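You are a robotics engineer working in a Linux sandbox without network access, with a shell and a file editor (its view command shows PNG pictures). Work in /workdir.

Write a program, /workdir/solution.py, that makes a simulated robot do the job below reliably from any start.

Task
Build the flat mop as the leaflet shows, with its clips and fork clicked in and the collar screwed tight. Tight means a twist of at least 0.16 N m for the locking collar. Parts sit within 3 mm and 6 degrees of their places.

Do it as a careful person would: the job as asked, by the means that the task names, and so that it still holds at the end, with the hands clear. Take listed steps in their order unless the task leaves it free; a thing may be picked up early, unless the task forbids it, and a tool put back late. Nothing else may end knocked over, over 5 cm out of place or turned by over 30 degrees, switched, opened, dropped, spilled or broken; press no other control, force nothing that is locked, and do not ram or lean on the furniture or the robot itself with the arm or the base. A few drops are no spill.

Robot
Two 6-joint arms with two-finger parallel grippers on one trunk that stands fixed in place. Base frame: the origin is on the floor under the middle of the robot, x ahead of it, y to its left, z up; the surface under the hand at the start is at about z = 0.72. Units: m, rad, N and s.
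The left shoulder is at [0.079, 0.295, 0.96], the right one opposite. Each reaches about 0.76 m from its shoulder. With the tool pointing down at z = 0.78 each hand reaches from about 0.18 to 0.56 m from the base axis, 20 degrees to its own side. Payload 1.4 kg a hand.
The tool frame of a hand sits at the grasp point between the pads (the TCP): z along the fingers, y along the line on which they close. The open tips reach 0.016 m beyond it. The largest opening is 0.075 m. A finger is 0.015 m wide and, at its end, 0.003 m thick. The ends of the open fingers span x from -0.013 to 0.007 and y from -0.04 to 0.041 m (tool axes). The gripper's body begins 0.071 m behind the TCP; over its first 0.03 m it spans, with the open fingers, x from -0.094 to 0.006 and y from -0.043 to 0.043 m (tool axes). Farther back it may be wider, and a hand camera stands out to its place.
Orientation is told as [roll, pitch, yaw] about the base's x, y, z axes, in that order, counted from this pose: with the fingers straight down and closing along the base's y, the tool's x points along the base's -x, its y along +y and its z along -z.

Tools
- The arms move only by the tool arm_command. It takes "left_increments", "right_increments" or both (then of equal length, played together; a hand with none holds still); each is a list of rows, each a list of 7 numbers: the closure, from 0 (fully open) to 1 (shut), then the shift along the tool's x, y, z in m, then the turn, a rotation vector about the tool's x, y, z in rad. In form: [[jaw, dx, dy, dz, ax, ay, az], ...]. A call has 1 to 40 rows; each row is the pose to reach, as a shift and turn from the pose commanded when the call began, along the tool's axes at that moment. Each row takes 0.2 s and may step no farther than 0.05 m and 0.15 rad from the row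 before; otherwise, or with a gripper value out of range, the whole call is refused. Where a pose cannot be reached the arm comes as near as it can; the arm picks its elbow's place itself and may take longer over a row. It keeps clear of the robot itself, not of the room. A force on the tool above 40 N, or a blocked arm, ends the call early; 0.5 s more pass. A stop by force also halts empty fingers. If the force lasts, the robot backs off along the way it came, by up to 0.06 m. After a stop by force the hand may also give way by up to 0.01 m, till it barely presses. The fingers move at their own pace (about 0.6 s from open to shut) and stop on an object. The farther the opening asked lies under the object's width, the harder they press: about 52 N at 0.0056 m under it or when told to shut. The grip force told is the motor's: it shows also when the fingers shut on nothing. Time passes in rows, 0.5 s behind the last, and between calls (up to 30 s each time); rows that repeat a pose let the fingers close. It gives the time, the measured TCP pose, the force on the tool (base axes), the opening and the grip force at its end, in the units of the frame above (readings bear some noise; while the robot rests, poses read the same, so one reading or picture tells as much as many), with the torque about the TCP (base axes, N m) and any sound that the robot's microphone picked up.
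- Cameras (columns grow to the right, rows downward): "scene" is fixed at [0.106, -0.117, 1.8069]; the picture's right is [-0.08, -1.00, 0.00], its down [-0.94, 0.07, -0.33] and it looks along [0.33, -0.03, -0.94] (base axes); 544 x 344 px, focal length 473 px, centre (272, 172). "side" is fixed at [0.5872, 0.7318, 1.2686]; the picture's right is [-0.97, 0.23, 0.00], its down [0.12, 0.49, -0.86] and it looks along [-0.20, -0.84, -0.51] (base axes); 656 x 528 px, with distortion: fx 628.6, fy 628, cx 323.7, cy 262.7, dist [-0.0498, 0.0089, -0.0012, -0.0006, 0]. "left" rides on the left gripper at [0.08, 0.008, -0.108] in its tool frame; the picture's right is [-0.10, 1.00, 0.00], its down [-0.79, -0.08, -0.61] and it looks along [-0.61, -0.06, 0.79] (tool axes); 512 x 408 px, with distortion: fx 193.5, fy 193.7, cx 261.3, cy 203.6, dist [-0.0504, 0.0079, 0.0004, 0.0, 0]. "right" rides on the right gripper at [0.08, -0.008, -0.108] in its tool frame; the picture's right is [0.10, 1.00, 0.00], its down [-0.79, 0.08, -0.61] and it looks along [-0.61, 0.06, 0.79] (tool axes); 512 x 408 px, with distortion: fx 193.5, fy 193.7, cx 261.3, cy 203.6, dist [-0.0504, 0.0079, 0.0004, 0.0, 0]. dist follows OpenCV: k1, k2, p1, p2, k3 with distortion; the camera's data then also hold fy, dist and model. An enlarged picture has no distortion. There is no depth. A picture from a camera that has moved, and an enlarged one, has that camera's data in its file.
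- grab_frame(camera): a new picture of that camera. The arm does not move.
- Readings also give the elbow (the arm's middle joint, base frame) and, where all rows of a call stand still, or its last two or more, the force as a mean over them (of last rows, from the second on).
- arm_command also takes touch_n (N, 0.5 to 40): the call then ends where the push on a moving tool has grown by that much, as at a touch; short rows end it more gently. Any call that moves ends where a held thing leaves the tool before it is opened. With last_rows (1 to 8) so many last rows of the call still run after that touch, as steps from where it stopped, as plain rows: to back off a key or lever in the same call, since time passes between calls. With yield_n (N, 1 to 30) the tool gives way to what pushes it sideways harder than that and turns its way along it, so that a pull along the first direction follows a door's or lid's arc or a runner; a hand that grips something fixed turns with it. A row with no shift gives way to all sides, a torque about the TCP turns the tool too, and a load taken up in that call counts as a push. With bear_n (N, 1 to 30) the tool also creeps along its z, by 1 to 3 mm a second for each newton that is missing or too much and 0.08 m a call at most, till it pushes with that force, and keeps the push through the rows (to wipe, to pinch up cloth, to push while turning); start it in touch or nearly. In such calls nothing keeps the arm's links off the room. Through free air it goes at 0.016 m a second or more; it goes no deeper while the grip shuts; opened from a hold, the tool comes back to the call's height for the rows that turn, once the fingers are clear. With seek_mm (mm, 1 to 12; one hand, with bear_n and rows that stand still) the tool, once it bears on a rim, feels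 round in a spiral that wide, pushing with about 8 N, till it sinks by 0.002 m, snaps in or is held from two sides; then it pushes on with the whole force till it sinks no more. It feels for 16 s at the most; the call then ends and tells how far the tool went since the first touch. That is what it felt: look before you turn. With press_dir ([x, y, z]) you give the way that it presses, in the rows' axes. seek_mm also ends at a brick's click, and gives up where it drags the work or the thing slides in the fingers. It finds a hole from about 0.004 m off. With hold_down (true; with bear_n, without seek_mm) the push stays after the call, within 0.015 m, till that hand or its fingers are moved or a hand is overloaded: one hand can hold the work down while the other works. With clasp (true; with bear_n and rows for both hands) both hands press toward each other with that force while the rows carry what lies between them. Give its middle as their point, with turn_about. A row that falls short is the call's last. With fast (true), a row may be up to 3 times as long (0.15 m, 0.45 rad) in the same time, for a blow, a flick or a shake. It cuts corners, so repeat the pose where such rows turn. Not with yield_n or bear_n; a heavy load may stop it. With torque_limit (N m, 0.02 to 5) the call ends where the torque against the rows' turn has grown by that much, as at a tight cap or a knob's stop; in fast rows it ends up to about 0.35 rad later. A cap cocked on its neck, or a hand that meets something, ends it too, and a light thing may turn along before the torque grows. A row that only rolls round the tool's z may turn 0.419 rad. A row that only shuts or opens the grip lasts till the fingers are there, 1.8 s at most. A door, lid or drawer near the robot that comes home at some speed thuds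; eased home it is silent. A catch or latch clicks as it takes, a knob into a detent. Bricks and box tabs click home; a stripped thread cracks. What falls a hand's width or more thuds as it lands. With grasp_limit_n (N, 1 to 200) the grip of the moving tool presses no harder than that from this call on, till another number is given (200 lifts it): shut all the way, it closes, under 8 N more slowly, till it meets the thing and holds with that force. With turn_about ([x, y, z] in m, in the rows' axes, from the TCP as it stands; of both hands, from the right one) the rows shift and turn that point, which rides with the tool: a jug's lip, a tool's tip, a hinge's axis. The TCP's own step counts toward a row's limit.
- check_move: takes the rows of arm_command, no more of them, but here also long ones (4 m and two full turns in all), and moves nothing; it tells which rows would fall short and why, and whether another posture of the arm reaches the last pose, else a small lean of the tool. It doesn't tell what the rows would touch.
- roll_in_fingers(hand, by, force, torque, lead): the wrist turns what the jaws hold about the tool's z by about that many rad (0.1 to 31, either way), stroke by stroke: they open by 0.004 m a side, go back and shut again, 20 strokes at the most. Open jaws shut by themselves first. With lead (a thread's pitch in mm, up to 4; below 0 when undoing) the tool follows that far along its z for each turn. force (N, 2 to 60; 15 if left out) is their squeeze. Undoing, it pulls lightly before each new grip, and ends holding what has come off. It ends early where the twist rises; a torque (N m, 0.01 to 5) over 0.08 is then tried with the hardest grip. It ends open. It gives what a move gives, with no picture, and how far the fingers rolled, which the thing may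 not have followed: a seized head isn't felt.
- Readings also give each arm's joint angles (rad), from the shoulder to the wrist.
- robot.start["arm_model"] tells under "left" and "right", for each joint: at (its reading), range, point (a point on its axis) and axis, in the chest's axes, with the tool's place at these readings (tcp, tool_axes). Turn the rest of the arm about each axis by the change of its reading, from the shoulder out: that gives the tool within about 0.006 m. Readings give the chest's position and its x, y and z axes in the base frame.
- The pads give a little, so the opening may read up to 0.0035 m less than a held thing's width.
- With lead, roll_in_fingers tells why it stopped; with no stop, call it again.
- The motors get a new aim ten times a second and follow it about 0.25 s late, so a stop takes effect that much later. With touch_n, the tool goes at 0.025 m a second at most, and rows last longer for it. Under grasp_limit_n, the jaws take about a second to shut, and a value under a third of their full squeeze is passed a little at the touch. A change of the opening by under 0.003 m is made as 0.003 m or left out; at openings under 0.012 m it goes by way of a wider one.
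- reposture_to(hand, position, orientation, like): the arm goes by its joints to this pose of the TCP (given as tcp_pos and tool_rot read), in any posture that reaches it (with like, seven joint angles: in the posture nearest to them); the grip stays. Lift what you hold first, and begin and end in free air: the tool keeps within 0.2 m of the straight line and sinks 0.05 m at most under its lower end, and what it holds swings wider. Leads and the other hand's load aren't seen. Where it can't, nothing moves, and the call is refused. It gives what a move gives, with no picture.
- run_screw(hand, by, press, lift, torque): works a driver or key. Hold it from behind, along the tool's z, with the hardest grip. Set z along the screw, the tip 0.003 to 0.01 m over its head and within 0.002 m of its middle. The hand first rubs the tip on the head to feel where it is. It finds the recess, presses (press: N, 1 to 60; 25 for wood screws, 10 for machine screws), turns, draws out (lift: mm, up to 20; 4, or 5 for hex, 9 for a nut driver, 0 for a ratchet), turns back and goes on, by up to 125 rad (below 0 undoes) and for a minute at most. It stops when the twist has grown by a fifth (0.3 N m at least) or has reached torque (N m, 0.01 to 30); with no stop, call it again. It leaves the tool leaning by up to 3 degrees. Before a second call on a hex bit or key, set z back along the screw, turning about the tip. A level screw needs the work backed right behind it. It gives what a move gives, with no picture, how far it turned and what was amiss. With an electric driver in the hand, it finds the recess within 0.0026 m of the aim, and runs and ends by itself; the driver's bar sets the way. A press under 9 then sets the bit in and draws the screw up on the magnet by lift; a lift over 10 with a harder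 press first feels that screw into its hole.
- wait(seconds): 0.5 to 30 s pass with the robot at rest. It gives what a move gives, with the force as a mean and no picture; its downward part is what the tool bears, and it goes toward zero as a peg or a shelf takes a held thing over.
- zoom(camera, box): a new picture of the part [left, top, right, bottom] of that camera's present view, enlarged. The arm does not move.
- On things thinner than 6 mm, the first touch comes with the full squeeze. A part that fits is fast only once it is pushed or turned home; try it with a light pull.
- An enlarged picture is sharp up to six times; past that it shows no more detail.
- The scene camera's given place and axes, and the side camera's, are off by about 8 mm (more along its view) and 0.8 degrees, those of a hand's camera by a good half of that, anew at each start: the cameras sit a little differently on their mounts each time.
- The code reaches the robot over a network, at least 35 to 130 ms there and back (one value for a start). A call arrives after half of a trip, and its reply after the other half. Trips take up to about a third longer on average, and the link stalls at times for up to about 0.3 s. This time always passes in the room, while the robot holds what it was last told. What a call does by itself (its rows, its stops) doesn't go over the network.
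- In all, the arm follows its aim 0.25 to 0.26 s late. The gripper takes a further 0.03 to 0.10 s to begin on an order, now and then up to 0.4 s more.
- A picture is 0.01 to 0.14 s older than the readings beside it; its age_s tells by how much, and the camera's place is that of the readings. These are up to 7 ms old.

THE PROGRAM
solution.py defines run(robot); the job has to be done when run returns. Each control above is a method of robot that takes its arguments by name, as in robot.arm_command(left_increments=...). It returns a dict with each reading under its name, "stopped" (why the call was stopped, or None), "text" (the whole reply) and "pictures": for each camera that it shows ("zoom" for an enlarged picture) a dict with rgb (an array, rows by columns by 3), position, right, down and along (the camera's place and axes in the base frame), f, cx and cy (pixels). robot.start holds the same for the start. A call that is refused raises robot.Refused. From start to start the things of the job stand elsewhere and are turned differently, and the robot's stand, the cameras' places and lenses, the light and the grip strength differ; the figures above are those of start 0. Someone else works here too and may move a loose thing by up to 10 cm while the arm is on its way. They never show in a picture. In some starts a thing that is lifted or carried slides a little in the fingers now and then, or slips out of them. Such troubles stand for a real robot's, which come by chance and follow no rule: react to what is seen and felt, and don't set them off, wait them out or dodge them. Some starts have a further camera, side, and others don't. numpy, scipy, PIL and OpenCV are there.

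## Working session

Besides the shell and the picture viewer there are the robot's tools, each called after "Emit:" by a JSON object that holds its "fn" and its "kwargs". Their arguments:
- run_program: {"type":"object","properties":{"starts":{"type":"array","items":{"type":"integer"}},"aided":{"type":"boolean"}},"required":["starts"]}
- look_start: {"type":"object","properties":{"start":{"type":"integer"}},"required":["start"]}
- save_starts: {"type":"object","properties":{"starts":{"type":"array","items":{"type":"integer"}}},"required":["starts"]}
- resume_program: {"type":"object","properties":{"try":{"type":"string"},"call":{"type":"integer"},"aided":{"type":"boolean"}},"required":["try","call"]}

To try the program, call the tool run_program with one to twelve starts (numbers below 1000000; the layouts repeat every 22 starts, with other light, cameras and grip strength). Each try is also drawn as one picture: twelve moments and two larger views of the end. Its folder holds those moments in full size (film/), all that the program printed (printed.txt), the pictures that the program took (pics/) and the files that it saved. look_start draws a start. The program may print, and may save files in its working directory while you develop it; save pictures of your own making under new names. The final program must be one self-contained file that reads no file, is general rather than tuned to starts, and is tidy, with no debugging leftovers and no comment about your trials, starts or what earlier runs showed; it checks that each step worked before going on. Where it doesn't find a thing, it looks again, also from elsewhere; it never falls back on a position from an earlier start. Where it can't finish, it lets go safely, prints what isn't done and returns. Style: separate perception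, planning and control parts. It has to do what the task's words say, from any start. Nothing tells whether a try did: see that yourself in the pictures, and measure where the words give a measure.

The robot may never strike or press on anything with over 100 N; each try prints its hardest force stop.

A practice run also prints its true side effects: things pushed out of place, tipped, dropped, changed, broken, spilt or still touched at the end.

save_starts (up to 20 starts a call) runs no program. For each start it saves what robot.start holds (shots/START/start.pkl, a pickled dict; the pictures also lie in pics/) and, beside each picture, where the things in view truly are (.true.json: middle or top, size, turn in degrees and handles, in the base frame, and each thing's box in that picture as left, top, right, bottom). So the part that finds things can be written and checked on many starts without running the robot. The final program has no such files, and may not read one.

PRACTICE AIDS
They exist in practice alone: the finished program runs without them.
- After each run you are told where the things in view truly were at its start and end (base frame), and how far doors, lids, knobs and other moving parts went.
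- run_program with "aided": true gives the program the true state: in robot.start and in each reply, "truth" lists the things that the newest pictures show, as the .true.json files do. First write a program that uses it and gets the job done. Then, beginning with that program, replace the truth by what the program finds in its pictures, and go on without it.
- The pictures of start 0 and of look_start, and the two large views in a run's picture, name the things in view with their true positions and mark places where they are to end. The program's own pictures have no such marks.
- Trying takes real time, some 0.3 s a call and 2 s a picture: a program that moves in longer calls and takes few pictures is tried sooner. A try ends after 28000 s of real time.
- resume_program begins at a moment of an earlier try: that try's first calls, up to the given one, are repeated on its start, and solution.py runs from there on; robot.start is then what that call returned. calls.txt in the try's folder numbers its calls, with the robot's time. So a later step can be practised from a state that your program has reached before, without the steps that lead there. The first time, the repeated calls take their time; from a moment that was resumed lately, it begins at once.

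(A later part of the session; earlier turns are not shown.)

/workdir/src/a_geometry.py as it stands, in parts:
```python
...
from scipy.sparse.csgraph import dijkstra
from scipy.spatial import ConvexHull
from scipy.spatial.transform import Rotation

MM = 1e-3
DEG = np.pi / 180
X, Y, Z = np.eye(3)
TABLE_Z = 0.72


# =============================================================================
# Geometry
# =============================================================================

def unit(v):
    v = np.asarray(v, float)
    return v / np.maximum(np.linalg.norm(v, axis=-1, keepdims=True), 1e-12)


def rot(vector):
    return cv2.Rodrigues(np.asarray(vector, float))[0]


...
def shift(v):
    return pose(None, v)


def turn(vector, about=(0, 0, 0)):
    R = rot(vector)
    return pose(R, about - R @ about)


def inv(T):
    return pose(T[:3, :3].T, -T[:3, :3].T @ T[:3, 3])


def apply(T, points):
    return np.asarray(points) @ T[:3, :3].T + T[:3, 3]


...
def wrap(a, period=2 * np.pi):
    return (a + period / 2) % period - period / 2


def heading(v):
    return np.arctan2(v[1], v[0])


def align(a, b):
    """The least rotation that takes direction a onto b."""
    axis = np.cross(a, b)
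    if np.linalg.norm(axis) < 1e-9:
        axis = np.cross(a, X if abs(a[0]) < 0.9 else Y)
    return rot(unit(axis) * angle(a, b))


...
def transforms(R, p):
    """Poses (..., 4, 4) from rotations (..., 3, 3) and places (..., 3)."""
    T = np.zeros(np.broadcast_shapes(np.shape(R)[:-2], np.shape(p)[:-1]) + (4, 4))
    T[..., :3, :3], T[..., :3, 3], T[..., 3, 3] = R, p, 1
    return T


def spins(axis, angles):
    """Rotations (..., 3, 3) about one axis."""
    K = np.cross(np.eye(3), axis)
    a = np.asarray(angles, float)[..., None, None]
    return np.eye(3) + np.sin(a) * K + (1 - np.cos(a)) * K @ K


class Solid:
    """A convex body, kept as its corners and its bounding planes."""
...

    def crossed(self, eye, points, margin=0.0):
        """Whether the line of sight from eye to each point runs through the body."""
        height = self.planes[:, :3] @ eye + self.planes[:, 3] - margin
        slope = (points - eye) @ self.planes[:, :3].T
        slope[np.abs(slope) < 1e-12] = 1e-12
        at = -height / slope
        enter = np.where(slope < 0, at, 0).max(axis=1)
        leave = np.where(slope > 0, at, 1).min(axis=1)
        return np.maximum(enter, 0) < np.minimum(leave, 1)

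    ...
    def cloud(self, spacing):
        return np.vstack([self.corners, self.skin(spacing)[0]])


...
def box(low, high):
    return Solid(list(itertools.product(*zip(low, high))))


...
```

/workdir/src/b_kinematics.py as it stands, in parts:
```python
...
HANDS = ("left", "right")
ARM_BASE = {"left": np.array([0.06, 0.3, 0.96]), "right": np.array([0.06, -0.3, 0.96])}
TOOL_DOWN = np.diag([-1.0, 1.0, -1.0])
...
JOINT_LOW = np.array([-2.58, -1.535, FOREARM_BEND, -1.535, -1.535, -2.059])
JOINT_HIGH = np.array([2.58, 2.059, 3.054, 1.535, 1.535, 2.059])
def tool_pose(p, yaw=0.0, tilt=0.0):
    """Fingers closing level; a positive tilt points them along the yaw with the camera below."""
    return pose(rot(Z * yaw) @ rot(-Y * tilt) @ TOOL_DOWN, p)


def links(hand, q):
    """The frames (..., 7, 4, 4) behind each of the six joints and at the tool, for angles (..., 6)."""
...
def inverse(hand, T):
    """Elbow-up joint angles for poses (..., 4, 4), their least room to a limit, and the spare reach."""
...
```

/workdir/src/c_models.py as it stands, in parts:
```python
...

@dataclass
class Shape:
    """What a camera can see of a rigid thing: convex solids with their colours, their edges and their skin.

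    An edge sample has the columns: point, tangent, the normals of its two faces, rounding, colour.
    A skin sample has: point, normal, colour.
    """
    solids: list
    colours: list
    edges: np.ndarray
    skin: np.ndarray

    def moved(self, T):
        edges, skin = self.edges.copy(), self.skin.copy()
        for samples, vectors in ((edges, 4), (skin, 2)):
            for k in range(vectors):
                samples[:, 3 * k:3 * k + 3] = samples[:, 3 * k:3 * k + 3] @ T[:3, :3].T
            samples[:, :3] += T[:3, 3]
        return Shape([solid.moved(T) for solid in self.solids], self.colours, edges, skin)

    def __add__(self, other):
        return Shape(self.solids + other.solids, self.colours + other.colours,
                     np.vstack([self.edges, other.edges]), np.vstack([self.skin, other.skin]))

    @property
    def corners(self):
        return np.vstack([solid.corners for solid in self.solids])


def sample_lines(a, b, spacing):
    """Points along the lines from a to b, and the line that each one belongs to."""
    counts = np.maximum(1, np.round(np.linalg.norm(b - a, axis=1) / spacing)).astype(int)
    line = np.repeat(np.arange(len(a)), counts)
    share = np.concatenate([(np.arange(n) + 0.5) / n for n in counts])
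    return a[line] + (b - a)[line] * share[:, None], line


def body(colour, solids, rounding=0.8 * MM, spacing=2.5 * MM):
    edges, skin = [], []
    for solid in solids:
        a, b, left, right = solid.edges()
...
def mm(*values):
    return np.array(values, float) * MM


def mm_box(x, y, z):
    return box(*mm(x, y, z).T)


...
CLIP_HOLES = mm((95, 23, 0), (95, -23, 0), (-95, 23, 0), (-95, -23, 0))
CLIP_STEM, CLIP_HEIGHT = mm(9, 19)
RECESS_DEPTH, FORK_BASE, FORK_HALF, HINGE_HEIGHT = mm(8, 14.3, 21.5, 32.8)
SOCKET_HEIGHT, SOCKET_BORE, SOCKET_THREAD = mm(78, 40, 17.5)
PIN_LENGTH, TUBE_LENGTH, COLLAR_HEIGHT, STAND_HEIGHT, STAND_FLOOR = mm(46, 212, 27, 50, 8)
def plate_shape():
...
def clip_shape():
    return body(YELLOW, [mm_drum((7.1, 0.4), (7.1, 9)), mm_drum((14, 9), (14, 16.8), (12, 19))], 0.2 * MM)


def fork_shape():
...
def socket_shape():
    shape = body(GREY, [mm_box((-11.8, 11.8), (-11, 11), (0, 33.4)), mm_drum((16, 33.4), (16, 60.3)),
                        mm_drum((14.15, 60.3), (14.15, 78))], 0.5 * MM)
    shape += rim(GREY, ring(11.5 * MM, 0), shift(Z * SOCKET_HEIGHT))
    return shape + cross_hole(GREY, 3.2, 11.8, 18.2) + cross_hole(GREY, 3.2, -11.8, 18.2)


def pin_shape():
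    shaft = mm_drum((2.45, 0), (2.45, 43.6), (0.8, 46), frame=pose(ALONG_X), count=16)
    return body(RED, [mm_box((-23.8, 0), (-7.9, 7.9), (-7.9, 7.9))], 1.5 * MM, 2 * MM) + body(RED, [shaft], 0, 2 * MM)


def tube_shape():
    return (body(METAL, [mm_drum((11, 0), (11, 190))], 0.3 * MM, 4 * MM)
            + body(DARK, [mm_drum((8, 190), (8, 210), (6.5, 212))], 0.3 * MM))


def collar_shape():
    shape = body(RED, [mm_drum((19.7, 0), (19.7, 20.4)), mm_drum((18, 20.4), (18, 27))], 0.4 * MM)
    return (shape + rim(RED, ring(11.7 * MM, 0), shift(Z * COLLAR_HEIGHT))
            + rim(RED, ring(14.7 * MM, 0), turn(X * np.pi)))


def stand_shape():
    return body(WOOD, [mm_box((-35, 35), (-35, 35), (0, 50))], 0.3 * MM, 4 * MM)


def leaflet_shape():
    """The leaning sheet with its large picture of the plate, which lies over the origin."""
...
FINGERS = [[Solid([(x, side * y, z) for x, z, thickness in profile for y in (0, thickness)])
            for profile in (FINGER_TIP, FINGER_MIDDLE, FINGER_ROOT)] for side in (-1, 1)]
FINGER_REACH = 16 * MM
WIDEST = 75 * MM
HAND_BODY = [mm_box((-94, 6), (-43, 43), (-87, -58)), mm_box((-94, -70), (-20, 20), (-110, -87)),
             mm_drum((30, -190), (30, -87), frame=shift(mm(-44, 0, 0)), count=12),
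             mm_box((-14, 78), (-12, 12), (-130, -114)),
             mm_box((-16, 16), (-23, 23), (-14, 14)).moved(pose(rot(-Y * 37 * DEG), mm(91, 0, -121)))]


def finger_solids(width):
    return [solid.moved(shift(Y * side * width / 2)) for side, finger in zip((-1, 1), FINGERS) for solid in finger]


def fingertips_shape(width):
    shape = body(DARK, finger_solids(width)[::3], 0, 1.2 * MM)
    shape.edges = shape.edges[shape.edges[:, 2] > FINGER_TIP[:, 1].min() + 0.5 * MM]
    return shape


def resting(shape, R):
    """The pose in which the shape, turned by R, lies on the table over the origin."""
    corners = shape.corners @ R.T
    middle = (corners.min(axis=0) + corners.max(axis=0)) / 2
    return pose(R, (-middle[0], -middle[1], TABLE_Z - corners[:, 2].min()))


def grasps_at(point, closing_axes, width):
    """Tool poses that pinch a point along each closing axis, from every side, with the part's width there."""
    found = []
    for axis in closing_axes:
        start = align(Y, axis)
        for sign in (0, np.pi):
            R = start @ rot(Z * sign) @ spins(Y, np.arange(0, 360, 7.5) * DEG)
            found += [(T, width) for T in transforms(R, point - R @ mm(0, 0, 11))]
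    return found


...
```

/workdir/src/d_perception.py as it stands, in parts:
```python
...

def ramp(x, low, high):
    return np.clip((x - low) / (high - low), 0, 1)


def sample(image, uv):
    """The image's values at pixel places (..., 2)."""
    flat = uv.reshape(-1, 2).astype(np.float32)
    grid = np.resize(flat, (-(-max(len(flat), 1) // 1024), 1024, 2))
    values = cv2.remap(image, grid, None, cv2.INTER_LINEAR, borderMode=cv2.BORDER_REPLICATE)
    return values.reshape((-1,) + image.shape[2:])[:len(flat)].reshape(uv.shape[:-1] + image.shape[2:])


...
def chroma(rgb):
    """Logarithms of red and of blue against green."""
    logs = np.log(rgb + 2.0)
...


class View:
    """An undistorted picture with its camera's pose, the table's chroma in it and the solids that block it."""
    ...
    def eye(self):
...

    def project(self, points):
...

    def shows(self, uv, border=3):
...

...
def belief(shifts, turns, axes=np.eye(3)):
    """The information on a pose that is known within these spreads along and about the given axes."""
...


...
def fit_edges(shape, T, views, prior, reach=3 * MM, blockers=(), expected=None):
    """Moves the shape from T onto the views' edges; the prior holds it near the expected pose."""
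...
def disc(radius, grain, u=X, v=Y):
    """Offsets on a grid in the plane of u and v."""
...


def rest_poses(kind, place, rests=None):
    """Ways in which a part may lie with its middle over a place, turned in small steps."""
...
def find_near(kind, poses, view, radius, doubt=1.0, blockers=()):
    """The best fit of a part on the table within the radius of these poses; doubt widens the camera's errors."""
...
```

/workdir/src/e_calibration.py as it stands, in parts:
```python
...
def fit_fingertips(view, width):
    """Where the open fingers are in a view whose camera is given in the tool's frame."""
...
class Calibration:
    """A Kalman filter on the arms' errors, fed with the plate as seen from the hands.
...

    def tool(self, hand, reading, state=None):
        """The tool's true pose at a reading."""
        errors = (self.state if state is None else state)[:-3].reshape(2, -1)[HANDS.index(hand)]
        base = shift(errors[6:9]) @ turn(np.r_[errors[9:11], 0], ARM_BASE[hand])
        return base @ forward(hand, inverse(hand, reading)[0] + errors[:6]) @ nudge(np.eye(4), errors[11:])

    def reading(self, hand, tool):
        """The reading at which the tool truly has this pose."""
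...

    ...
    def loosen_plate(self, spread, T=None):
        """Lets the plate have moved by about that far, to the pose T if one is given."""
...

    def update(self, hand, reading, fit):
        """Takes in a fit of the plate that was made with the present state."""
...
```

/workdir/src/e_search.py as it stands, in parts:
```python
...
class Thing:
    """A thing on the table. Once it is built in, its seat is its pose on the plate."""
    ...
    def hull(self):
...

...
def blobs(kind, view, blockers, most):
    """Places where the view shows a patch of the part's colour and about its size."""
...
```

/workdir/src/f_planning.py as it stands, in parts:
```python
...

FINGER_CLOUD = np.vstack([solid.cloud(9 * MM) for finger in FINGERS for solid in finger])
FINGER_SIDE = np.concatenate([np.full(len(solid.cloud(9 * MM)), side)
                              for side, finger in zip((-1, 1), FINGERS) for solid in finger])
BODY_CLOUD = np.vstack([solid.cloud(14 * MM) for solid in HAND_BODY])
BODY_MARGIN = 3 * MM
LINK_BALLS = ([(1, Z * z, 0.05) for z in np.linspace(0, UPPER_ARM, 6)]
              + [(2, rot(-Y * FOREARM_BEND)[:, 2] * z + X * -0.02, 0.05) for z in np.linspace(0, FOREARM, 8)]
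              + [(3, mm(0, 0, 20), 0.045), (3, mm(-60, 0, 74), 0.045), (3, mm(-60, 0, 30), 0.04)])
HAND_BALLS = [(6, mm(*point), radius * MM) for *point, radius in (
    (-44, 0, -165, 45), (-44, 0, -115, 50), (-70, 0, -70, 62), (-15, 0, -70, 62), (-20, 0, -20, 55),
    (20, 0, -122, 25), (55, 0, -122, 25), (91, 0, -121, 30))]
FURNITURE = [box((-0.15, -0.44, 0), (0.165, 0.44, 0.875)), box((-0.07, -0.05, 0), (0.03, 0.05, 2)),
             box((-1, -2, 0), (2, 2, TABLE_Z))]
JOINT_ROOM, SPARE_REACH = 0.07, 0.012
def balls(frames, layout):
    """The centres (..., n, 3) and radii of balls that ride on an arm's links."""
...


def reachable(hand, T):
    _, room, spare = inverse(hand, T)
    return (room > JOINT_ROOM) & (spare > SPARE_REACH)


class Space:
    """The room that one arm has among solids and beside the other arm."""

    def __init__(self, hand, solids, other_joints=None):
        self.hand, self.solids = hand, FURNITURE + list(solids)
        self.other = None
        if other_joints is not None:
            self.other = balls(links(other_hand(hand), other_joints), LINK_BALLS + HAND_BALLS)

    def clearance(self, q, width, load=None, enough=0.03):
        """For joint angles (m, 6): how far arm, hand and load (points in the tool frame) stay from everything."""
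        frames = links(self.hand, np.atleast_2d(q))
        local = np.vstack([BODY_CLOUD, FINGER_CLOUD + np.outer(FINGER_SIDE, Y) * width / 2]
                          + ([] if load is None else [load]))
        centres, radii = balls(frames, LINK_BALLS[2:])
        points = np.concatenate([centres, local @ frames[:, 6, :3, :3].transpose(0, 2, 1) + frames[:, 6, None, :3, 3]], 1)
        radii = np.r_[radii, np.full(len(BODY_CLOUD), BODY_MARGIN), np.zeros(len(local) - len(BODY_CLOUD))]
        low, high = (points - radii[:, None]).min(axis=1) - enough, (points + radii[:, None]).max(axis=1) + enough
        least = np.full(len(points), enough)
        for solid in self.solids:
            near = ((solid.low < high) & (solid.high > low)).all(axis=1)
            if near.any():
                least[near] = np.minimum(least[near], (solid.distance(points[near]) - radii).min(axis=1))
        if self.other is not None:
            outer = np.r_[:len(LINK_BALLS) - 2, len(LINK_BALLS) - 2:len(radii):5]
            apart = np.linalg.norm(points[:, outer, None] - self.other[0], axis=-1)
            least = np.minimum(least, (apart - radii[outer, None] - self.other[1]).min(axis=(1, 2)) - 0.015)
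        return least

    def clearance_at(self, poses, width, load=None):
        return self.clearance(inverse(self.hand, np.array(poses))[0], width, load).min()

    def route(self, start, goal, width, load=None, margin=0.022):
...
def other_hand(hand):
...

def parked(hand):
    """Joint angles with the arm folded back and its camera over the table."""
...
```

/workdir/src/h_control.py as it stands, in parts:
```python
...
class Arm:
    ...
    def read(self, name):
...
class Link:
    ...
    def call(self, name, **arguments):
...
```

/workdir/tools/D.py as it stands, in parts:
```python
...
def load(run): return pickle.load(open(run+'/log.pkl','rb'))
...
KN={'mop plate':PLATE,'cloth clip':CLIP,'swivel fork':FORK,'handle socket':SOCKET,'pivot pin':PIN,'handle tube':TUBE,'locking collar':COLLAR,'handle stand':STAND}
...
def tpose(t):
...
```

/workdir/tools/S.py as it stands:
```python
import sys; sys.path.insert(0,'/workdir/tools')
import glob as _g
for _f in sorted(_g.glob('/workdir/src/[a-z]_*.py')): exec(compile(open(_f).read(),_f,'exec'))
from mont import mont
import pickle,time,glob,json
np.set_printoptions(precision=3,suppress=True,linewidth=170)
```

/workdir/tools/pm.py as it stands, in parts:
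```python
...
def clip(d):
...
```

```bash
cd /workdir && python - <<'E'
import re
p='src/a_geometry.py'; s=open(p).read()
s=s.replace('''    def crossed(self, eye''','''    def grown(self, margin):
        solid = Solid(self.corners, self.planes - (0, 0, 0, margin))
        solid.low, solid.high = self.low - margin, self.high + margin
        return solid

    def crossed(self, eye''')
s=s.replace('''def heading(v):''','''def ramp(x, low, high):
    return np.clip((x - low) / (high - low), 0, 1)


def heading(v):''')
s=s.replace('''TABLE_Z = 0.72

''','''TABLE_Z = 0.72


class Trouble(Exception):
    """A step did not work out; the message says how."""

''')
open(p,'w').write(s)
p='src/d_perception.py'; s=open(p).read()
s=s.replace('''def ramp(x, low, high):
    return np.clip((x - low) / (high - low), 0, 1)


''','')
open(p,'w').write(s)

p='src/c_models.py'; s=open(p).read()
a=s.index('def finger_solids'); b=s.index('def fingertips_shape')
s=s[:a]+'''FINGER_CLOUDS = [np.vstack([solid.cloud(9 * MM) for solid in finger]) for finger in FINGERS]
BODY_CLOUD = np.vstack([solid.cloud(14 * MM) for solid in HAND_BODY])


def finger_solids(width):
    return [solid.moved(shift(Y * side * width / 2)) for side, finger in zip((-1, 1), FINGERS) for solid in finger]


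def hand_cloud(width):
    return np.vstack([BODY_CLOUD, FINGER_CLOUDS[0] - Y * width / 2, FINGER_CLOUDS[1] + Y * width / 2])


'''+s[b:]
s=s.replace('''count=12),
             mm_box((-14, 78)''','''count=12),
             mm_box((-14, 78)''').replace('''mm(91, 0, -121)))]


FINGER_CLOUDS''','''mm(91, 0, -121)))]
FINGER_CLOUDS''').replace('''FINGER_REACH = 16 * MM
WIDEST = 75 * MM
''','''FINGER_REACH, WIDEST = mm(16, 75)
PADS, CAMERA = mm((0, 0, 11), (80, 0, -108))
''')
a=s.index('def grasps_at')
s=s[:a]+'''@dataclass
class Grasp:
    """The tool's pose in a part's frame, the part's width between the pads, and how much less it is liked."""
    tool: np.ndarray
    width: float
    cost: float = 0.0


def pinches(point, axis, width, cost=0.0):
    """Grasps of a point of a part (in mm) along a closing axis, from every side."""
    rolls = spins(Y, np.arange(0, 360, 5) * DEG)
    R = np.concatenate([align(Y, axis) @ rot(Z * flip) @ rolls for flip in (0, np.pi)])
    return [Grasp(T, width * MM, cost) for T in transforms(R, mm(*point) - R @ PADS)]


@dataclass(eq=False)
class Kind:
    """A kind of part: its shape, how it can lie on the table and how it can be held.

    Its first rest is the usual one. It looks the same after a turn by the period about its z (0: any turn).
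    """
    name: str
    shape: Shape
    colour: int
    period: float
    rests: list
    grasps: list = field(default_factory=list)
    centred: bool = True

    def __post_init__(self):
        self.rests = [resting(self.shape, rot(vector)) if self.centred else shift(TABLE_Z * Z) for vector in self.rests]
        corners = self.shape.corners
        self.middle = (corners.min(axis=0) + corners.max(axis=0)) / 2
        self.radius = np.linalg.norm(corners - self.middle, axis=1).max()
        self.hull = Solid(corners)
        self.cloud = np.vstack([solid.cloud(10 * MM) for solid in self.shape.solids])
        self.twins = transforms(spins(Z, np.arange(0, 6.28, self.period or 15 * DEG)), 0 * Z)
        self.grasps = [grasp for grasp in self.grasps if min(
            solid.distance(apply(grasp.tool, BODY_CLOUD)).min() for solid in self.shape.solids) > 8 * MM]

    def twin_near(self, T, other):
        """The pose that looks like T and is turned least from the other."""
        R = T[:3, :3].T @ other[:3, :3]
        spin = np.arctan2(R[1, 0] - R[0, 1], R[0, 0] + R[1, 1])
        return T @ turn(Z * (spin - wrap(spin, self.period) if self.period else spin))


UPRIGHT, ON_SIDE, ON_END, UPSIDE_DOWN = 0 * X, X * np.pi / 2, Y * np.pi / 2, X * np.pi
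PLATE = Kind("plate", plate_shape(), TEAL, np.pi, [UPRIGHT])
LEAFLET = Kind("leaflet", leaflet_shape(), TEAL, 2 * np.pi, [UPRIGHT], centred=False)
STAND = Kind("stand", stand_shape(), WOOD, np.pi / 2, [UPRIGHT])
CLIP = Kind("clip", clip_shape(), YELLOW, 0, [UPRIGHT, UPSIDE_DOWN, ON_SIDE, X * 52.7 * DEG],
            pinches((0, 0, 16), Y, 28) + pinches((0, 0, 18), Y, 28, 0.3))
FORK = Kind("fork", fork_shape(), DARK, np.pi, [ON_SIDE, UPRIGHT, ON_END], pinches((0, 0, 27), X, 43))
SOCKET = Kind("socket", socket_shape(), GREY, np.pi, [UPRIGHT, UPSIDE_DOWN, ON_SIDE, ON_END],
              [grasp for a in range(0, 180, 30) for grasp in pinches((0, 0, 47), rot(Z * a * DEG) @ X, 32)])
PIN = Kind("pin", pin_shape(), RED, 2 * np.pi, [UPRIGHT], pinches((-14, 0, 2), Y, 16))
TUBE = Kind("tube", tube_shape(), METAL, 0, [ON_SIDE],
            pinches((0, 0, 100), Y, 22) + pinches((0, 0, 135), Y, 22, 0.3) + pinches((0, 0, 170), Y, 22, 0.6))
COLLAR = Kind("collar", collar_shape(), RED, 0, [UPRIGHT, UPSIDE_DOWN, ON_SIDE], pinches((0, 0, 11), Y, 39))


@dataclass
class Step:
    """A step of the leaflet: the part's seats in the plate's frame, the way in (in its own axes) and how deep."""
    kind: Kind
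    seats: list
    way: np.ndarray
    depth: float


FORK_SEAT = shift(-RECESS_DEPTH * Z)
SOCKET_SEAT = FORK_SEAT @ shift(FORK_BASE * Z)
TUBE_SEAT = SOCKET_SEAT @ shift((SOCKET_HEIGHT - SOCKET_BORE) * Z)
COLLAR_SEAT = SOCKET_SEAT @ shift((SOCKET_HEIGHT - SOCKET_THREAD) * Z)
PIN_SEATS = [turn(Z * a) @ FORK_SEAT @ shift((-FORK_HALF, 0, HINGE_HEIGHT)) for a in (0, np.pi)]
STEPS = [Step(CLIP, [shift(hole - CLIP_STEM * Z) for hole in CLIP_HOLES], -Z, CLIP_STEM)] * 4 + [
    Step(FORK, [FORK_SEAT], -Z, RECESS_DEPTH),
    Step(SOCKET, [SOCKET_SEAT], -Z, FORK_HEIGHT - FORK_BASE),
    Step(PIN, PIN_SEATS, X, PIN_LENGTH),
    Step(TUBE, [TUBE_SEAT], -Z, SOCKET_BORE),
    Step(COLLAR, [COLLAR_SEAT], -Z, TUBE_SEAT[2, 3] + TUBE_LENGTH - COLLAR_SEAT[2, 3])]
'''
s=s.replace('RECESS_DEPTH, FORK_BASE, FORK_HALF, HINGE_HEIGHT = mm(8, 14.3, 21.5, 32.8)','RECESS_DEPTH, FORK_BASE, FORK_HALF, FORK_HEIGHT, HINGE_HEIGHT = mm(8, 14.3, 21.5, 43.8, 32.8)')
open(p,'w').write(s)

p='src/e_calibration.py'; s=open(p).read()
s=s.replace('''    def tool(self, hand, reading, state=None):
        """The tool's true pose at a reading."""
        errors = (self.state if state is None else state)[:-3].reshape(2, -1)[HANDS.index(hand)]
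''','''    def errors(self, hand, state=None):
        return (self.state if state is None else state)[:-3].reshape(2, -1)[HANDS.index(hand)]

    def tool(self, hand, reading, state=None):
        """The tool's true pose at a reading."""
        errors = self.errors(hand, state)
''')
open(p,'w').write(s)
E
cat > src/e_vision.py <<'E'
# =============================================================================
# Perception: the cameras and what is known of the table
# =============================================================================

def camera_pose(picture):
    axes = np.c_[picture["right"], picture["down"], picture["along"]]
    return pose(Rotation.from_matrix(axes).as_matrix(), picture["position"])


def around(point, radius):
    return point + radius * np.vstack([np.eye(3), -np.eye(3)])


def table_patch(xs, ys):
    return np.array(list(itertools.product(xs, ys, (TABLE_Z, TABLE_Z + 0.05))))


class Cameras:
    """Takes enlarged pictures of chosen places and gives each one its camera's true pose."""

    def __init__(self, link, arms):
        self.link, self.arms = link, arms
        self.lenses = link.readings["pictures"]
        self.mounts = {name: camera_pose(lens) for name, lens in self.lenses.items()}
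        for hand, arm in arms.items():
            self.mounts[hand] = inv(arm.reading) @ self.mounts[hand]
        self.chromas = {name: (0.0, 0.0) for name in self.lenses}

    def pose(self, name):
        return self.arms[name].tool @ self.mounts[name] if name in HANDS else self.mounts[name]

    def frame(self, name, points):
        """The part of the camera's plain picture that holds these points."""
        lens = self.lenses[name]
        size = np.array(lens["rgb"].shape[1::-1])
        if points is None:
            return [0, 0, *map(int, size)]
        local = apply(inv(self.pose(name)), points)
        rays = np.clip(local[:, :2] / np.maximum(local[:, 2:], 0.01), -1.6, 1.6)
        k1, k2 = lens.get("dist", (0, 0))[:2]
        squares = (rays**2).sum(axis=1, keepdims=True)
        uv = np.clip((lens["cx"], lens["cy"]) + lens["f"] * rays * (1 + k1 * squares + k2 * squares**2), 0, size)
        half = size / 2 * np.clip((np.ptp(uv, axis=0) / size).max(), 1 / 6, 1)
        middle = np.clip((uv.min(axis=0) + uv.max(axis=0)) / 2, half, size - half)
        return [int(v) for v in np.r_[middle - half, middle + half]]

    def look(self, name, points=None):
        reply = self.link.call("zoom", camera=name, box=self.frame(name, points))
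        picture, blockers = reply["pictures"]["zoom"], []
        for hand, arm in self.arms.items():
            solids = finger_solids(arm.width) + ([] if hand == name else HAND_BODY if name not in HANDS else [])
            if hand == name or name not in HANDS:
                blockers += [solid.moved(arm.tool) for solid in solids]
        return View(picture["rgb"], self.pose(name), picture["f"], (picture["cx"] - 0.5, picture["cy"] - 0.5),
                    self.chromas[name], blockers)

    def balance(self, name):
        """Learns the table's colour in this camera's pictures; gives its whole view."""
        view = self.look(name)
        uv = view.project(disc(0.2, 0.01) + (0.45, -0.1, TABLE_Z))
        self.chromas[name] = view.table_chroma = np.median(chroma(sample(view.image, uv[view.shows(uv)])), axis=1)
        return view

    def fit_mount(self, hand):
        """Corrects a hand camera's place by the open fingers that it shows; tells whether they were clear."""
        arm = self.arms[hand]
        view = self.look(hand, apply(arm.tool, mm((20, 57, 10), (-20, -57, 10))))
        view.camera, view.blockers = self.mounts[hand], []
        fit = fit_fingertips(view, arm.width)
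        if fit.support > 0.8:
            self.mounts[hand] = inv(fit.pose) @ self.mounts[hand]
        return fit.support > 0.8

    def tiles(self, name):
        """Views that together cover the table."""
        return [self.look(name, table_patch(xs, (y - 0.23, y + 0.23)))
                for y in (-0.45, -0.08, 0.29) for xs in ((0.2, 0.52), (0.46, 0.8))]


class World:
    """Where the plate, the parts and the things around them are."""

    def __init__(self, calibration):
        self.calibration = calibration
        self.built, self.loose = [], []
        self.stand = self.leaflet = self.bare = None
        self.wall = -0.55

    @property
    def plate(self):
        return self.calibration.plate()

    def built_things(self):
        return [Thing(PLATE, self.plate)] + [Thing(kind, self.plate @ seat) for kind, seat in self.built]

    def fixtures(self):
        return self.built_things() + [thing for thing in (self.stand, self.leaflet) if thing]

    def assembly(self):
        return sum((kind.shape.moved(seat) for kind, seat in self.built), PLATE.shape)

    def free_seats(self, step):
        return [seat for seat in step.seats if not any(seat is taken for _, taken in self.built)]

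    def obstacles(self, without=None):
        solids = [box((-1, -2, 0), (2, self.wall + 0.01, 2)), box((-1, 0.58, 0), (2, 2, 1.05))]
        solids += [solid for thing in self.built_things() for solid in thing.solids]
        solids += [thing.hull.grown(5 * MM) for thing in self.loose if thing is not without]
        return solids + [thing.hull.grown(margin) for thing, margin in ((self.stand, 2 * MM), (self.leaflet, 0.015)) if thing]

    def blockers(self, without=None):
        return [solid for thing in self.fixtures() + self.loose if thing is not without for solid in thing.solids]


def find_plate(cameras, wide):
    """The plate's pose as the scene camera sees it."""
    fits = []
    for place in blobs(PLATE, wide, [], 4):
        view = cameras.look("scene", around(place, 0.19))
        fits.append(find_near(PLATE, rest_poses(PLATE, place), view, 0.06, 10))
        if fits[-1].score > 0.7:
            break
    best = max(fits, key=lambda fit: fit.score, default=None)
    if best is None or best.score < 0.4:
        raise Trouble("the plate is not in sight")
    return best.pose


def sight_plate(cameras, world, hand, radius=0.0, close_up=()):
    """Fits the plate in a hand's view, which corrects both its place and the arm's errors; gives its pose."""
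    calibration, arm = world.calibration, cameras.arms[hand]
    T, views = world.plate, [cameras.look(hand, apply(world.plate, PLATE.hull.corners * 1.05) if not radius else
                                          around(world.plate[:3, 3], 0.14 + radius)), *close_up]
    blockers = [solid for thing in world.loose + [world.stand] if thing for solid in thing.solids]
    if radius:
        turns = np.linspace(-1, 1, 5) * 3 * radius
        T = find_near(PLATE, [T @ turn(Z * a) for a in turns], views[0], radius, 10, blockers).pose
    fit = fit_edges(world.assembly(), T, views, belief(0.01, 0.05), 3 * MM, blockers)
    if fit.score < 0.5:
        raise Trouble("the plate is not where it was")
    in_tool = inv(arm.tool) @ fit.pose
    calibration.update(hand, arm.reading, fit)
    return arm.tool @ in_tool
E
python - <<'E'
p='/workdir/src/f_planning.py'; s=open(p).read()
a=s.index('FINGER_CLOUD ='); b=s.index('BODY_MARGIN =')
s=s[:a]+s[b:]
a=s.index('def reachable'); b=s.index('    def clearance(self')
s=s[:a]+'''class Space:
    """The room that one arm has among solids and beside the other arm; errors are those of its calibration."""

    def __init__(self, hand, errors, solids, other_joints):
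        self.hand, self.errors, self.solids = hand, errors, FURNITURE + list(solids)
        self.other = balls(links(other_hand(hand), other_joints), LINK_BALLS + HAND_BALLS)

    def strain(self, poses):
        """For tool poses (..., 4, 4): 0 with room in all joints, more near a limit, infinite out of reach."""
        q, _, spare = inverse(self.hand, shift(-self.errors[6:9]) @ poses)
        q = q - self.errors[:6]
        room = np.delete(np.minimum(q - JOINT_LOW, JOINT_HIGH - q), 2, axis=-1).min(axis=-1)
        strain = ramp(room, 0.3, JOINT_ROOM) ** 2 + ramp(spare, 0.05, SPARE_REACH) ** 2
        return np.where((room > JOINT_ROOM) & (spare > SPARE_REACH), strain, np.inf)

'''+s[b:]
s=s.replace('''        local = np.vstack([BODY_CLOUD, FINGER_CLOUD + np.outer(FINGER_SIDE, Y) * width / 2]
                          + ([] if load is None else [load]))
''','''        local = hand_cloud(width) if load is None else np.vstack([hand_cloud(width), load])
''')
s=s.replace('''        if self.other is not None:
            outer = np.r_[:len(LINK_BALLS) - 2, len(LINK_BALLS) - 2:len(radii):5]
            apart = np.linalg.norm(points[:, outer, None] - self.other[0], axis=-1)
            least = np.minimum(least, (apart - radii[outer, None] - self.other[1]).min(axis=(1, 2)) - 0.015)
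        return least

    def clearance_at(self, poses, width, load=None):
        return self.clearance(inverse(self.hand, np.array(poses))[0], width, load).min()
''','''        outer = np.r_[:len(LINK_BALLS) - 2, len(LINK_BALLS) - 2:len(radii):7]
        apart = cdist(points[:, outer].reshape(-1, 3), self.other[0]).reshape(len(points), len(outer), -1)
        return np.minimum(least, (apart - radii[outer, None] - self.other[1]).min(axis=(1, 2)) - 0.015)

    def clearance_at(self, poses, width, load=None):
        """The clearance at tool poses (..., 4, 4)."""
        q = inverse(self.hand, poses)[0]
        return self.clearance(q.reshape(-1, 6), width, load).reshape(q.shape[:-1])
''')
s+='''

def viewpoints(space, target, distances, width, load=None, margin=0.03, count=400):
    """Free joint angles at which the hand's camera sees a target past the fingers, the nearest distances first."""
    chance, sight, found = np.random.default_rng(1), unit((-0.35, 0, 0.94)), []
    for distance in distances:
        yaws = heading(target - ARM_BASE[space.hand]) + chance.uniform(-1.4, 1.4, count)
        R = spins(Z, yaws) @ spins(-Y, chance.uniform(-0.5, 0.9, count)) @ TOOL_DOWN
        poses = transforms(R, target - R @ (CAMERA + distance * sight))
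        poses = poses[space.strain(poses) < 0.7][:40]
        if len(poses):
            found += list(inverse(space.hand, poses[space.clearance_at(poses, width, load) >= margin])[0])
        if len(found) >= 25:
            break
    return found
'''
open(p,'w').write(s)
p='/workdir/src/a_geometry.py'; s=open(p).read()
s=s.replace('from scipy.spatial import ConvexHull\n','from scipy.spatial import ConvexHull\nfrom scipy.spatial.distance import cdist\n')
open(p,'w').write(s)
E
cat > src/g_transfer.py <<'E'
# =============================================================================
# Planning: how a part gets to its seat
# =============================================================================

HOVER, STAND_OFF, FINGER_GAP = mm(4, 60, 20)
REGRASP_COST = 2.5


@dataclass(eq=False)
class Station:
    """A pose in which a part lies or may be put, and the shift from there to where it is free of it."""
    pose: np.ndarray
    out: np.ndarray
    seat: np.ndarray = None


@dataclass
class Visit:
    """A hand at a station, with the part's pose there and the grasp on it."""
    hand: str
    station: Station
    pose: np.ndarray
    grasp: Grasp

    @property
    def tool(self):
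        return self.pose @ self.grasp.tool


def seat_stations(world, step):
    return [Station(world.plate @ seat, -(step.depth + HOVER) * (world.plate @ seat)[:3, :3] @ step.way, seat)
            for seat in world.free_seats(step)]


def free_spots(world, radius, most, without=None):
    """Bare places on the table with that much room around them, spread out, the roomiest first."""
    room = cv2.distanceTransform(world.bare.astype(np.uint8), cv2.DIST_L2, 3)[::5, ::5].ravel() * CELL
    places = GRID[::5, ::5].reshape(-1, 2)
    keep = (room > radius) & (np.abs(places[:, 0] - 0.45) < 0.19) & (np.abs(places[:, 1]) < 0.5)
    places = np.c_[places[keep], np.full(keep.sum(), TABLE_Z + 0.01)]
    apart = np.min([solid.distance(places) for solid in world.obstacles(without)], axis=0)
    spots = []
    for k in np.argsort(-np.minimum(apart, 0.07) + 0.1 * np.abs(places[:, 0] - 0.42) + 0.03 * np.abs(places[:, 1])):
        if apart[k] > radius + 0.012 and all(np.linalg.norm(places[k] - spot) > 0.07 for spot in spots):
            spots.append(places[k])
    return spots[:most]


def relay_stations(world, kind, without=None):
    """Where a part can be put down to be taken anew."""
    rests = {FORK: kind.rests[:2], TUBE: []}.get(kind, kind.rests[:1])
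    poses = [shift((*spot[:2], 0)) @ turn(Z * yaw) @ rest for spot in free_spots(world, 0.012 + kind.radius / 2, 14, without)
             for rest in rests for yaw in np.arange(0, max(kind.period if rest[2, 2] > 0.99 else 6.28, 0.1), 30 * DEG)]
    if kind is COLLAR:
        poses.append(world.stand.pose @ shift(STAND_HEIGHT * Z))
    return [Station(T, 0.02 * Z) for T in poses]


class Transfer:
    """Finds the cheapest chain of grasps over stations to a seat. Collisions are checked only where it matters."""

    def __init__(self, kind, stations, spaces, grasps):
        self.stations, self.spaces, self.grasps = stations, spaces, grasps
        self.parts = np.array([station.pose for station in stations])[:, None] @ kind.twins
        self.tools = self.parts[:, :, None] @ np.array([grasp.tool for grasp in grasps])
        self.final = np.array([station.seat is not None for station in stations])
        self.outs = np.array([station.out for station in stations])
        self.cost = np.full((len(spaces),) + self.tools.shape[:3], np.inf)
        self.checked = np.zeros(self.cost.shape, bool)
        lowest = (self.tools[..., 2, :3] @ Solid(hand_cloud(0.03)).corners[ConvexHull(hand_cloud(0.03)).vertices].T).min(-1)
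        index = np.nonzero((self.tools[..., 2, 2] < 0.2) & (lowest + self.tools[..., 2, 3] > TABLE_Z))
        tools = self.tools[index]
        tilt, sight = np.arccos(np.clip(-tools[:, 2, 2], -1, 1)), np.arccos(-tools[:, 2, :3] @ unit(PADS - CAMERA))
        awkward = (tilt**2 + 0.6 * ramp(sight, 50 * DEG, 90 * DEG)) * (1 + self.final[index[0]])
        awkward += np.array([grasp.cost for grasp in grasps])[index[2]] / 2
        for cost, space in zip(self.cost, spaces):
            cost[index] = awkward + space.strain(self.ways(tools, self.outs[index[0]])).max(axis=1) * 0.6

    @staticmethod
    def ways(tools, outs):
        """For tool poses at stations (n, 4, 4): these, and the ends of the ways with the part and without it."""
        poses = np.repeat(tools[:, None], 3, axis=1)
        poses[:, 1, :3, 3] += outs
        poses[:, 2, :3, 3] -= STAND_OFF * tools[:, :3, 2]
        return poses

    def check(self, h, s, g, rank):
        """Adds the collisions to the costs of a hand's most promising visits at a station."""
        rank = np.where(self.checked[h, s], np.inf, self.cost[h, s] + rank)
        rank[:, g] -= 0.3
        order = np.argsort(rank, axis=None)[:8]
        v, g = np.unravel_index(order[np.isfinite(rank.ravel()[order])], rank.shape)
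        ends = self.ways(self.tools[s, v, g], self.outs[s])
        poses = np.concatenate([ends, (ends[:, :1] + ends[:, 1:]) / 2], axis=1)
        clear = self.spaces[h].clearance_at(poses, self.grasps[g[0]].width + FINGER_GAP).min(axis=1)
        self.cost[h, s, v, g] += np.where(clear > 0.5 * MM, 0.5 * ramp(clear, 5 * MM, 0), np.inf)
        self.checked[h, s, v, g] = True

    def first_visit(self, held=None):
        """The visit that picks the part up at the first station or, held = (hand, grasp) as indices, puts it down."""
        for _ in range(400):
            visits = self.cost.min(axis=2)
            value = np.where(self.final, 0, np.inf)
            for _ in range(4):
                carried = (visits + value[:, None]).min(axis=1)
                value = np.where(self.final, 0, REGRASP_COST + (visits + carried[:, None]).min(axis=(0, 2)))
            carried = (visits + value[:, None]).min(axis=1)
            if not np.isfinite(carried[held] if held else value[0]):
                break
            chain, s, grip = [], 0, held
            while not chain or not self.final[s]:
                if grip is None:
                    grip = np.unravel_index((visits[:, s] + carried).argmin(), carried.shape)
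                    chain.append((grip[0], s, grip[1], carried[grip[0]]))
                (h, g), before = grip, s
                s = (visits[h, :, g] + value).argmin()
                chain.append((h, s, g, visits[h, before] if len(chain) else np.where(np.arange(len(self.grasps)) == g, 0, np.inf)))
                grip = None
            open_ones = [(h, s, g, rank) for h, s, g, rank in chain if not self.checked[h, s, self.cost[h, s, :, g].argmin(), g]]
            if not open_ones:
                self.chain = [Visit(self.spaces[h].hand, self.stations[s], self.parts[s, self.cost[h, s, :, g].argmin()],
                                    self.grasps[g]) for h, s, g, _ in chain]
                self.total = carried[held] if held else value[0] - REGRASP_COST
                return self.chain[0]
            for entry in open_ones:
                self.check(*entry)
        raise Trouble("no way to the seat was found")


def spaces_for(world, without=None):
    return [Space(hand, world.calibration.errors(hand), world.obstacles(without), parked(other_hand(hand)))
            for hand in HANDS]


def plan_pick(world, step, thing):
    lift = STAND_HEIGHT + 0.01 if thing.kind is TUBE else 0.03
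    stations = [Station(thing.pose, lift * Z)] + seat_stations(world, step) + relay_stations(world, step.kind, thing)
    return Transfer(step.kind, stations, spaces_for(world, thing), step.kind.grasps).first_visit()


def plan_place(world, step, hand, grasp):
    stations = seat_stations(world, step) + relay_stations(world, step.kind)
    return Transfer(step.kind, stations, spaces_for(world), [grasp] + step.kind.grasps).first_visit((HANDS.index(hand), 0))
E
cat > /tmp/p1.py <<'E'
from D import *
import sys
def world_from(n):
    th=[]
    for f in glob.glob(f'/workdir/shots/{n}/pics/*.true.json'):
        for t in json.load(open(f))['things']:
            if t['name'] in KN and not any(np.allclose(t['centre'],u['centre']) and t['name']==u['name'] for u in th): th.append(t)
    c=Calibration(); w=World(c)
    for t in th:
        k=KN[t['name']]; T=tpose(t)
        if k is PIN: T=turn(Z*np.pi,t['centre'])@T
        if k is PLATE: c.loosen_plate(0,T)
        elif k is STAND: w.stand=Thing(k,T)
        else: w.loose.append(Thing(k,T))
    w.bare=(GRID[...,0]>0.2)&(GRID[...,0]<0.63)&(GRID[...,1]>-0.55)&(GRID[...,1]<0.25); w.wall=-0.7
    return w
if __name__=='__main__':
  for n in map(int,sys.argv[1:]):
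    w=world_from(n); o=[]; t0=time.time()
    if not w.stand: print(n,'no stand'); continue
    for st in STEPS:
        ths=[t for t in w.loose if t.kind is st.kind]
        if not ths: w.built.append((st.kind,w.free_seats(st)[0])); o.append('?'); continue
        th=ths[0]; lift = STAND_HEIGHT + 0.01 if th.kind is TUBE else 0.03
        S=[Station(th.pose,lift*Z)]+seat_stations(w,st)+relay_stations(w,st.kind,th)
        tr=Transfer(st.kind,S,spaces_for(w,th),st.kind.grasps)
        try:
            tr.first_visit(); seat=tr.chain[-1].station.seat
            o.append(st.kind.name[:2]+':'+','.join(v.hand[0]+'%d'%(np.degrees(np.arccos(-v.tool[2,2].clip(-1,1)))*np.sign(-v.tool[2,0])) for v in tr.chain))
        except Trouble: o.append(st.kind.name.upper()); seat=w.free_seats(st)[0]
        w.loose.remove(th); w.built.append((st.kind,seat))
    print(n,'%.0fs'%(time.time()-t0),*o,flush=True)
E
sed -i '/^class Trouble/,+3d' src/h_control.py; tools/py /tmp/p1.py 0 1 2 3
```

```text
0 10s cl:l0,l0 cl:r45,r45 cl:l-15,l-15 cl:l0,l0,r0,r0 fo:l-35,l55 so:r35,r35 pi:l19,l20 tu:r-19,r-20 co:r0,r0,r-49,r-50
1 13s cl:r10,r9 cl:l0,l0 cl:r29,r29 cl:r19,r19 fo:l-14,l-14,l-40,l50 so:r0,r0 pi:r0,r0 tu:r-19,r-19 co:r-4,r-4,r-49,r-49
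2 no stand
3 11s cl:l0,l0 cl:l-4,l-4 cl:l-4,l-4 cl:l24,l24 fo:l45,l-45,r0,r0 so:r34,r34 pi:r9,r9 tu:r-19,r-19 co:r40,r40,r-49,r-49
```

```bash
cd /workdir && (tools/py /tmp/p1.py 4 5 6 7 8 9 10 11 > /tmp/o1 & tools/py /tmp/p1.py 12 13 14 15 16 17 18 19 > /tmp/o2; wait); cat /tmp/o1 /tmp/o2
```

```text
4 11s cl:r-4,r-4 cl:l0,l0 CLIP cl:r29,r29 fo:r0,r0,l45,l-44,l0,l0 so:r0,r0 pi:r0,r0 tu:r-19,r-19 co:r-9,r-9,r-49,r-49
5 no stand
6 8s cl:l-4,l-4 cl:l0,l0 cl:l29,l29 cl:r0,r0 fo:l0,l0,l50,l-40 so:r25,r24 pi:r25,r24 tu:r-19,r-19 co:r-9,r-9,r-49,r-49
7 10s cl:l0,l0 cl:l40,l40 cl:l0,l0 cl:l24,l24 fo:l-29,l60 so:r0,r0 pi:r0,r0 tu:r-19,r-19 co:r15,r15,r-49,r-49
8 11s cl:l0,l0 cl:r-5,r-4 cl:l-9,l-9 cl:r0,r0 FORK so:r30,r29 PIN tu:r-20,r-19 co:r-4,r-5,r-50,r-49
9 no stand
10 7s cl:l-15,l-15 cl:r-4,r-4 cl:r29,r29 CLIP fo:l0,l0,r50,r-40 so:r0,r0 PIN tu:r-19,r-19 co:r-5,r-4,r-49,r-49
11 7s cl:r-15,r-15 cl:l-19,l-19 cl:r-15,r-15 cl:l50,l50 fo:l35,l35,r50,r-40 so:r0,r0 pi:r0,r0 tu:r-19,r-19 co:r0,r0,r-49,r-49
12 15s cl:l-15,l-15 cl:l0,l0 cl:l50,l50 cl:l0,l0 fo:l-40,l50,l-4,l-4 so:r19,r19 pi:r19,r19 tu:r-25,r-24 co:r-20,r-20,r-50,r-49
13 no stand
14 15s cl:r0,r0 cl:r25,r24 cl:r-15,r-15 cl:r50,r50 fo:l45,l-44,l4,l4 so:r15,r15 pi:r5,r4 tu:r-19,r-19 co:r-9,r-9,r-49,r-49
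15 16s cl:r0,r0 cl:r-5,r-4 cl:r0,r0 cl:r40,r40 fo:l45,l-45,r0,r0 so:r0,r0 pi:r0,r0 tu:r-19,r-19 co:r0,r0,r-49,r-49
16 14s cl:l0,l0 cl:l-9,l-9 cl:l0,l0,r0,r0 cl:r35,r34 fo:r45,r-44,r0,r0 so:r0,r0 pi:l40,l40,r0,r0 tu:r-19,r-19 co:r40,r40,r-49,r-49
17 12s cl:l-9,l-10 cl:l0,l0 cl:l29,l29 cl:l-4,l-5 fo:r45,r-44,r0,r0 so:r15,r15 PIN tu:r-40,r-40 co:r24,r25,r-50,r-50
18 11s cl:l29,l29 cl:l-15,l-15 cl:l29,l29 cl:l29,l29 fo:l10,l10,l50,l-40 so:l15,l15 pi:l9,l9 tu:r-20,r-19 co:l50,l50,r-50,r-49
19 8s cl:l0,l0 cl:l40,l40 cl:r-15,r-15 cl:l25,l24 fo:l50,l-40 so:r45,r45 pi:r9,r9 tu:r-19,r-19 co:r0,r0,r-49,r-49
```

```bash
cd /workdir && cat > /tmp/p2.py <<'E'
import sys; sys.path.insert(0,'/tmp')
from p1 import *
for n,k in((4,CLIP),(10,CLIP),(8,FORK),(8,PIN),(10,PIN),(17,PIN)):
    w=world_from(n)
    for th in w.loose:
        if th.kind is not k: continue
        d={h:np.linalg.norm((th.middle-ARM_BASE[h])[:2]) for h in HANDS}; h=min(d,key=d.get)
        sp=spaces_for(w,th)[HANDS.index(h)]
        T=((th.pose@k.twins)[:,None]@np.array([g.tool for g in k.grasps])).reshape(-1,4,4); T=T[T[:,2,2]<.2]
        a=np.isfinite(sp.strain(T)); b=a&np.isfinite(sp.strain(shift(.03*Z)@T)); 
        c=sp.clearance_at(T[b],k.grasps[0].width+FINGER_GAP) if b.any() else np.zeros(1)
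        if c.max()>0.003 and k is CLIP: continue
        print(n,k.name,th.middle,h,'d %.3f'%d[h],'yaw rel %.0f'%np.degrees(wrap(heading(th.pose[:3,0])-heading(th.middle-ARM_BASE[h]))),a.sum(),b.sum(),'best clear',c.max().round(4),'tilts',np.unique(np.degrees(np.arccos(-T[b][:,2,2])).round())[:4], 'plate',w.plate[:2,3],np.degrees(heading(w.plate[:3,0])).round())
E
tools/py /tmp/p2.py
```

```text
4 clip [0.68  0.001 0.73 ] left d 0.688 yaw rel 1 192 192 best clear -0.0 tilts [55. 60. 65. 70.] plate [ 0.327 -0.039] 84.0
10 clip [0.72  0.083 0.73 ] left d 0.695 yaw rel 53 184 184 best clear -0.0 tilts [55. 60. 65. 70.] plate [ 0.434 -0.162] 30.0
8 fork [0.651 0.039 0.736] left d 0.646 yaw rel -50 22 22 best clear -0.0138 tilts [50. 55. 60. 65.] plate [ 0.458 -0.11 ] -90.0
8 pin [ 0.658 -0.214  0.728] right d 0.604 yaw rel 103 0 0 best clear 0.0 tilts [] plate [ 0.458 -0.11 ] -90.0
10 pin [ 0.716 -0.194  0.728] right d 0.665 yaw rel -31 12 12 best clear 0.0002 tilts [45. 50. 55. 60.] plate [ 0.434 -0.162] 30.0
17 pin [0.651 0.089 0.728] left d 0.628 yaw rel 67 0 0 best clear 0.0 tilts [] plate [ 0.355 -0.061] -108.0
```

```bash
cd /workdir && cat > /tmp/p3.py <<'E'
from D import *
for t in (0,15,30,40,45,50,52.5,55,60):
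    o=[]
    for sp in (12,5,0):
        ds=np.arange(.3,.8,.001); T=np.array([tool_pose(ARM_BASE['left']*(1,1,0)+(d,0,.737),0,t*DEG)@shift(-PADS) for d in ds]); s=inverse('left',T)[2]; o.append(ds[s>sp*MM].max())
    print(t,np.round(o,3),'low body %.1f'%((apply(T[0],BODY_CLOUD)[:,2].min()-.72)*1000))
import sys; sys.path.insert(0,'/tmp')
from p1 import *
for n in range(20):
    w=world_from(n); o=[]
    for th in w.loose:
        d={h:np.linalg.norm((th.middle-ARM_BASE[h])[:2]) for h in HANDS}; h=min(d,key=d.get)
        if d[h]>0.58: o.append('%s %.3f'%(th.kind.name,d[h])+(' y%.0f'%np.degrees(wrap(heading(th.pose[:3,0])-heading(th.middle-ARM_BASE[h]),np.pi)) if th.kind.period else ''))
    print(n,len(w.loose),o)
E
tools/py /tmp/p3.py
```

```text
0 [0.479 0.486 0.491] low body 86.0
15 [0.545 0.552 0.557] low body 82.1
30 [0.611 0.618 0.623] low body 65.6
40 [0.652 0.659 0.664] low body 40.9
45 [0.67  0.677 0.682] low body 28.2
50 [0.687 0.694 0.699] low body 15.4
52.5 [0.695 0.702 0.707] low body 9.0
55 [0.703 0.71  0.715] low body 1.7
60 [0.716 0.723 0.728] low body -13.4
0 9 ['socket 0.617 y76', 'clip 0.628']
1 9 ['clip 0.586']
2 9 ['clip 0.603', 'fork 0.681 y76']
3 9 ['socket 0.622 y12', 'clip 0.585', 'collar 0.633']
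4 9 ['clip 0.688', 'clip 0.592']
5 9 ['socket 0.585 y-56', 'pin 0.592 y16', 'clip 0.611']
6 9 []
7 9 ['clip 0.643']
8 9 ['socket 0.601 y80', 'pin 0.604 y-77', 'fork 0.646 y-50']
9 9 []
10 9 ['pin 0.665 y-31', 'clip 0.598', 'clip 0.695']
11 9 ['clip 0.682', 'fork 0.609 y70']
12 9 ['clip 0.686']
13 9 []
14 9 ['clip 0.678', 'fork 0.583 y88']
15 9 []
16 9 ['pin 0.602 y-34', 'clip 0.615', 'collar 0.620']
17 9 ['pin 0.628 y67', 'clip 0.608']
18 9 ['clip 0.588', 'collar 0.636']
19 9 ['socket 0.655 y72', 'clip 0.632']
```

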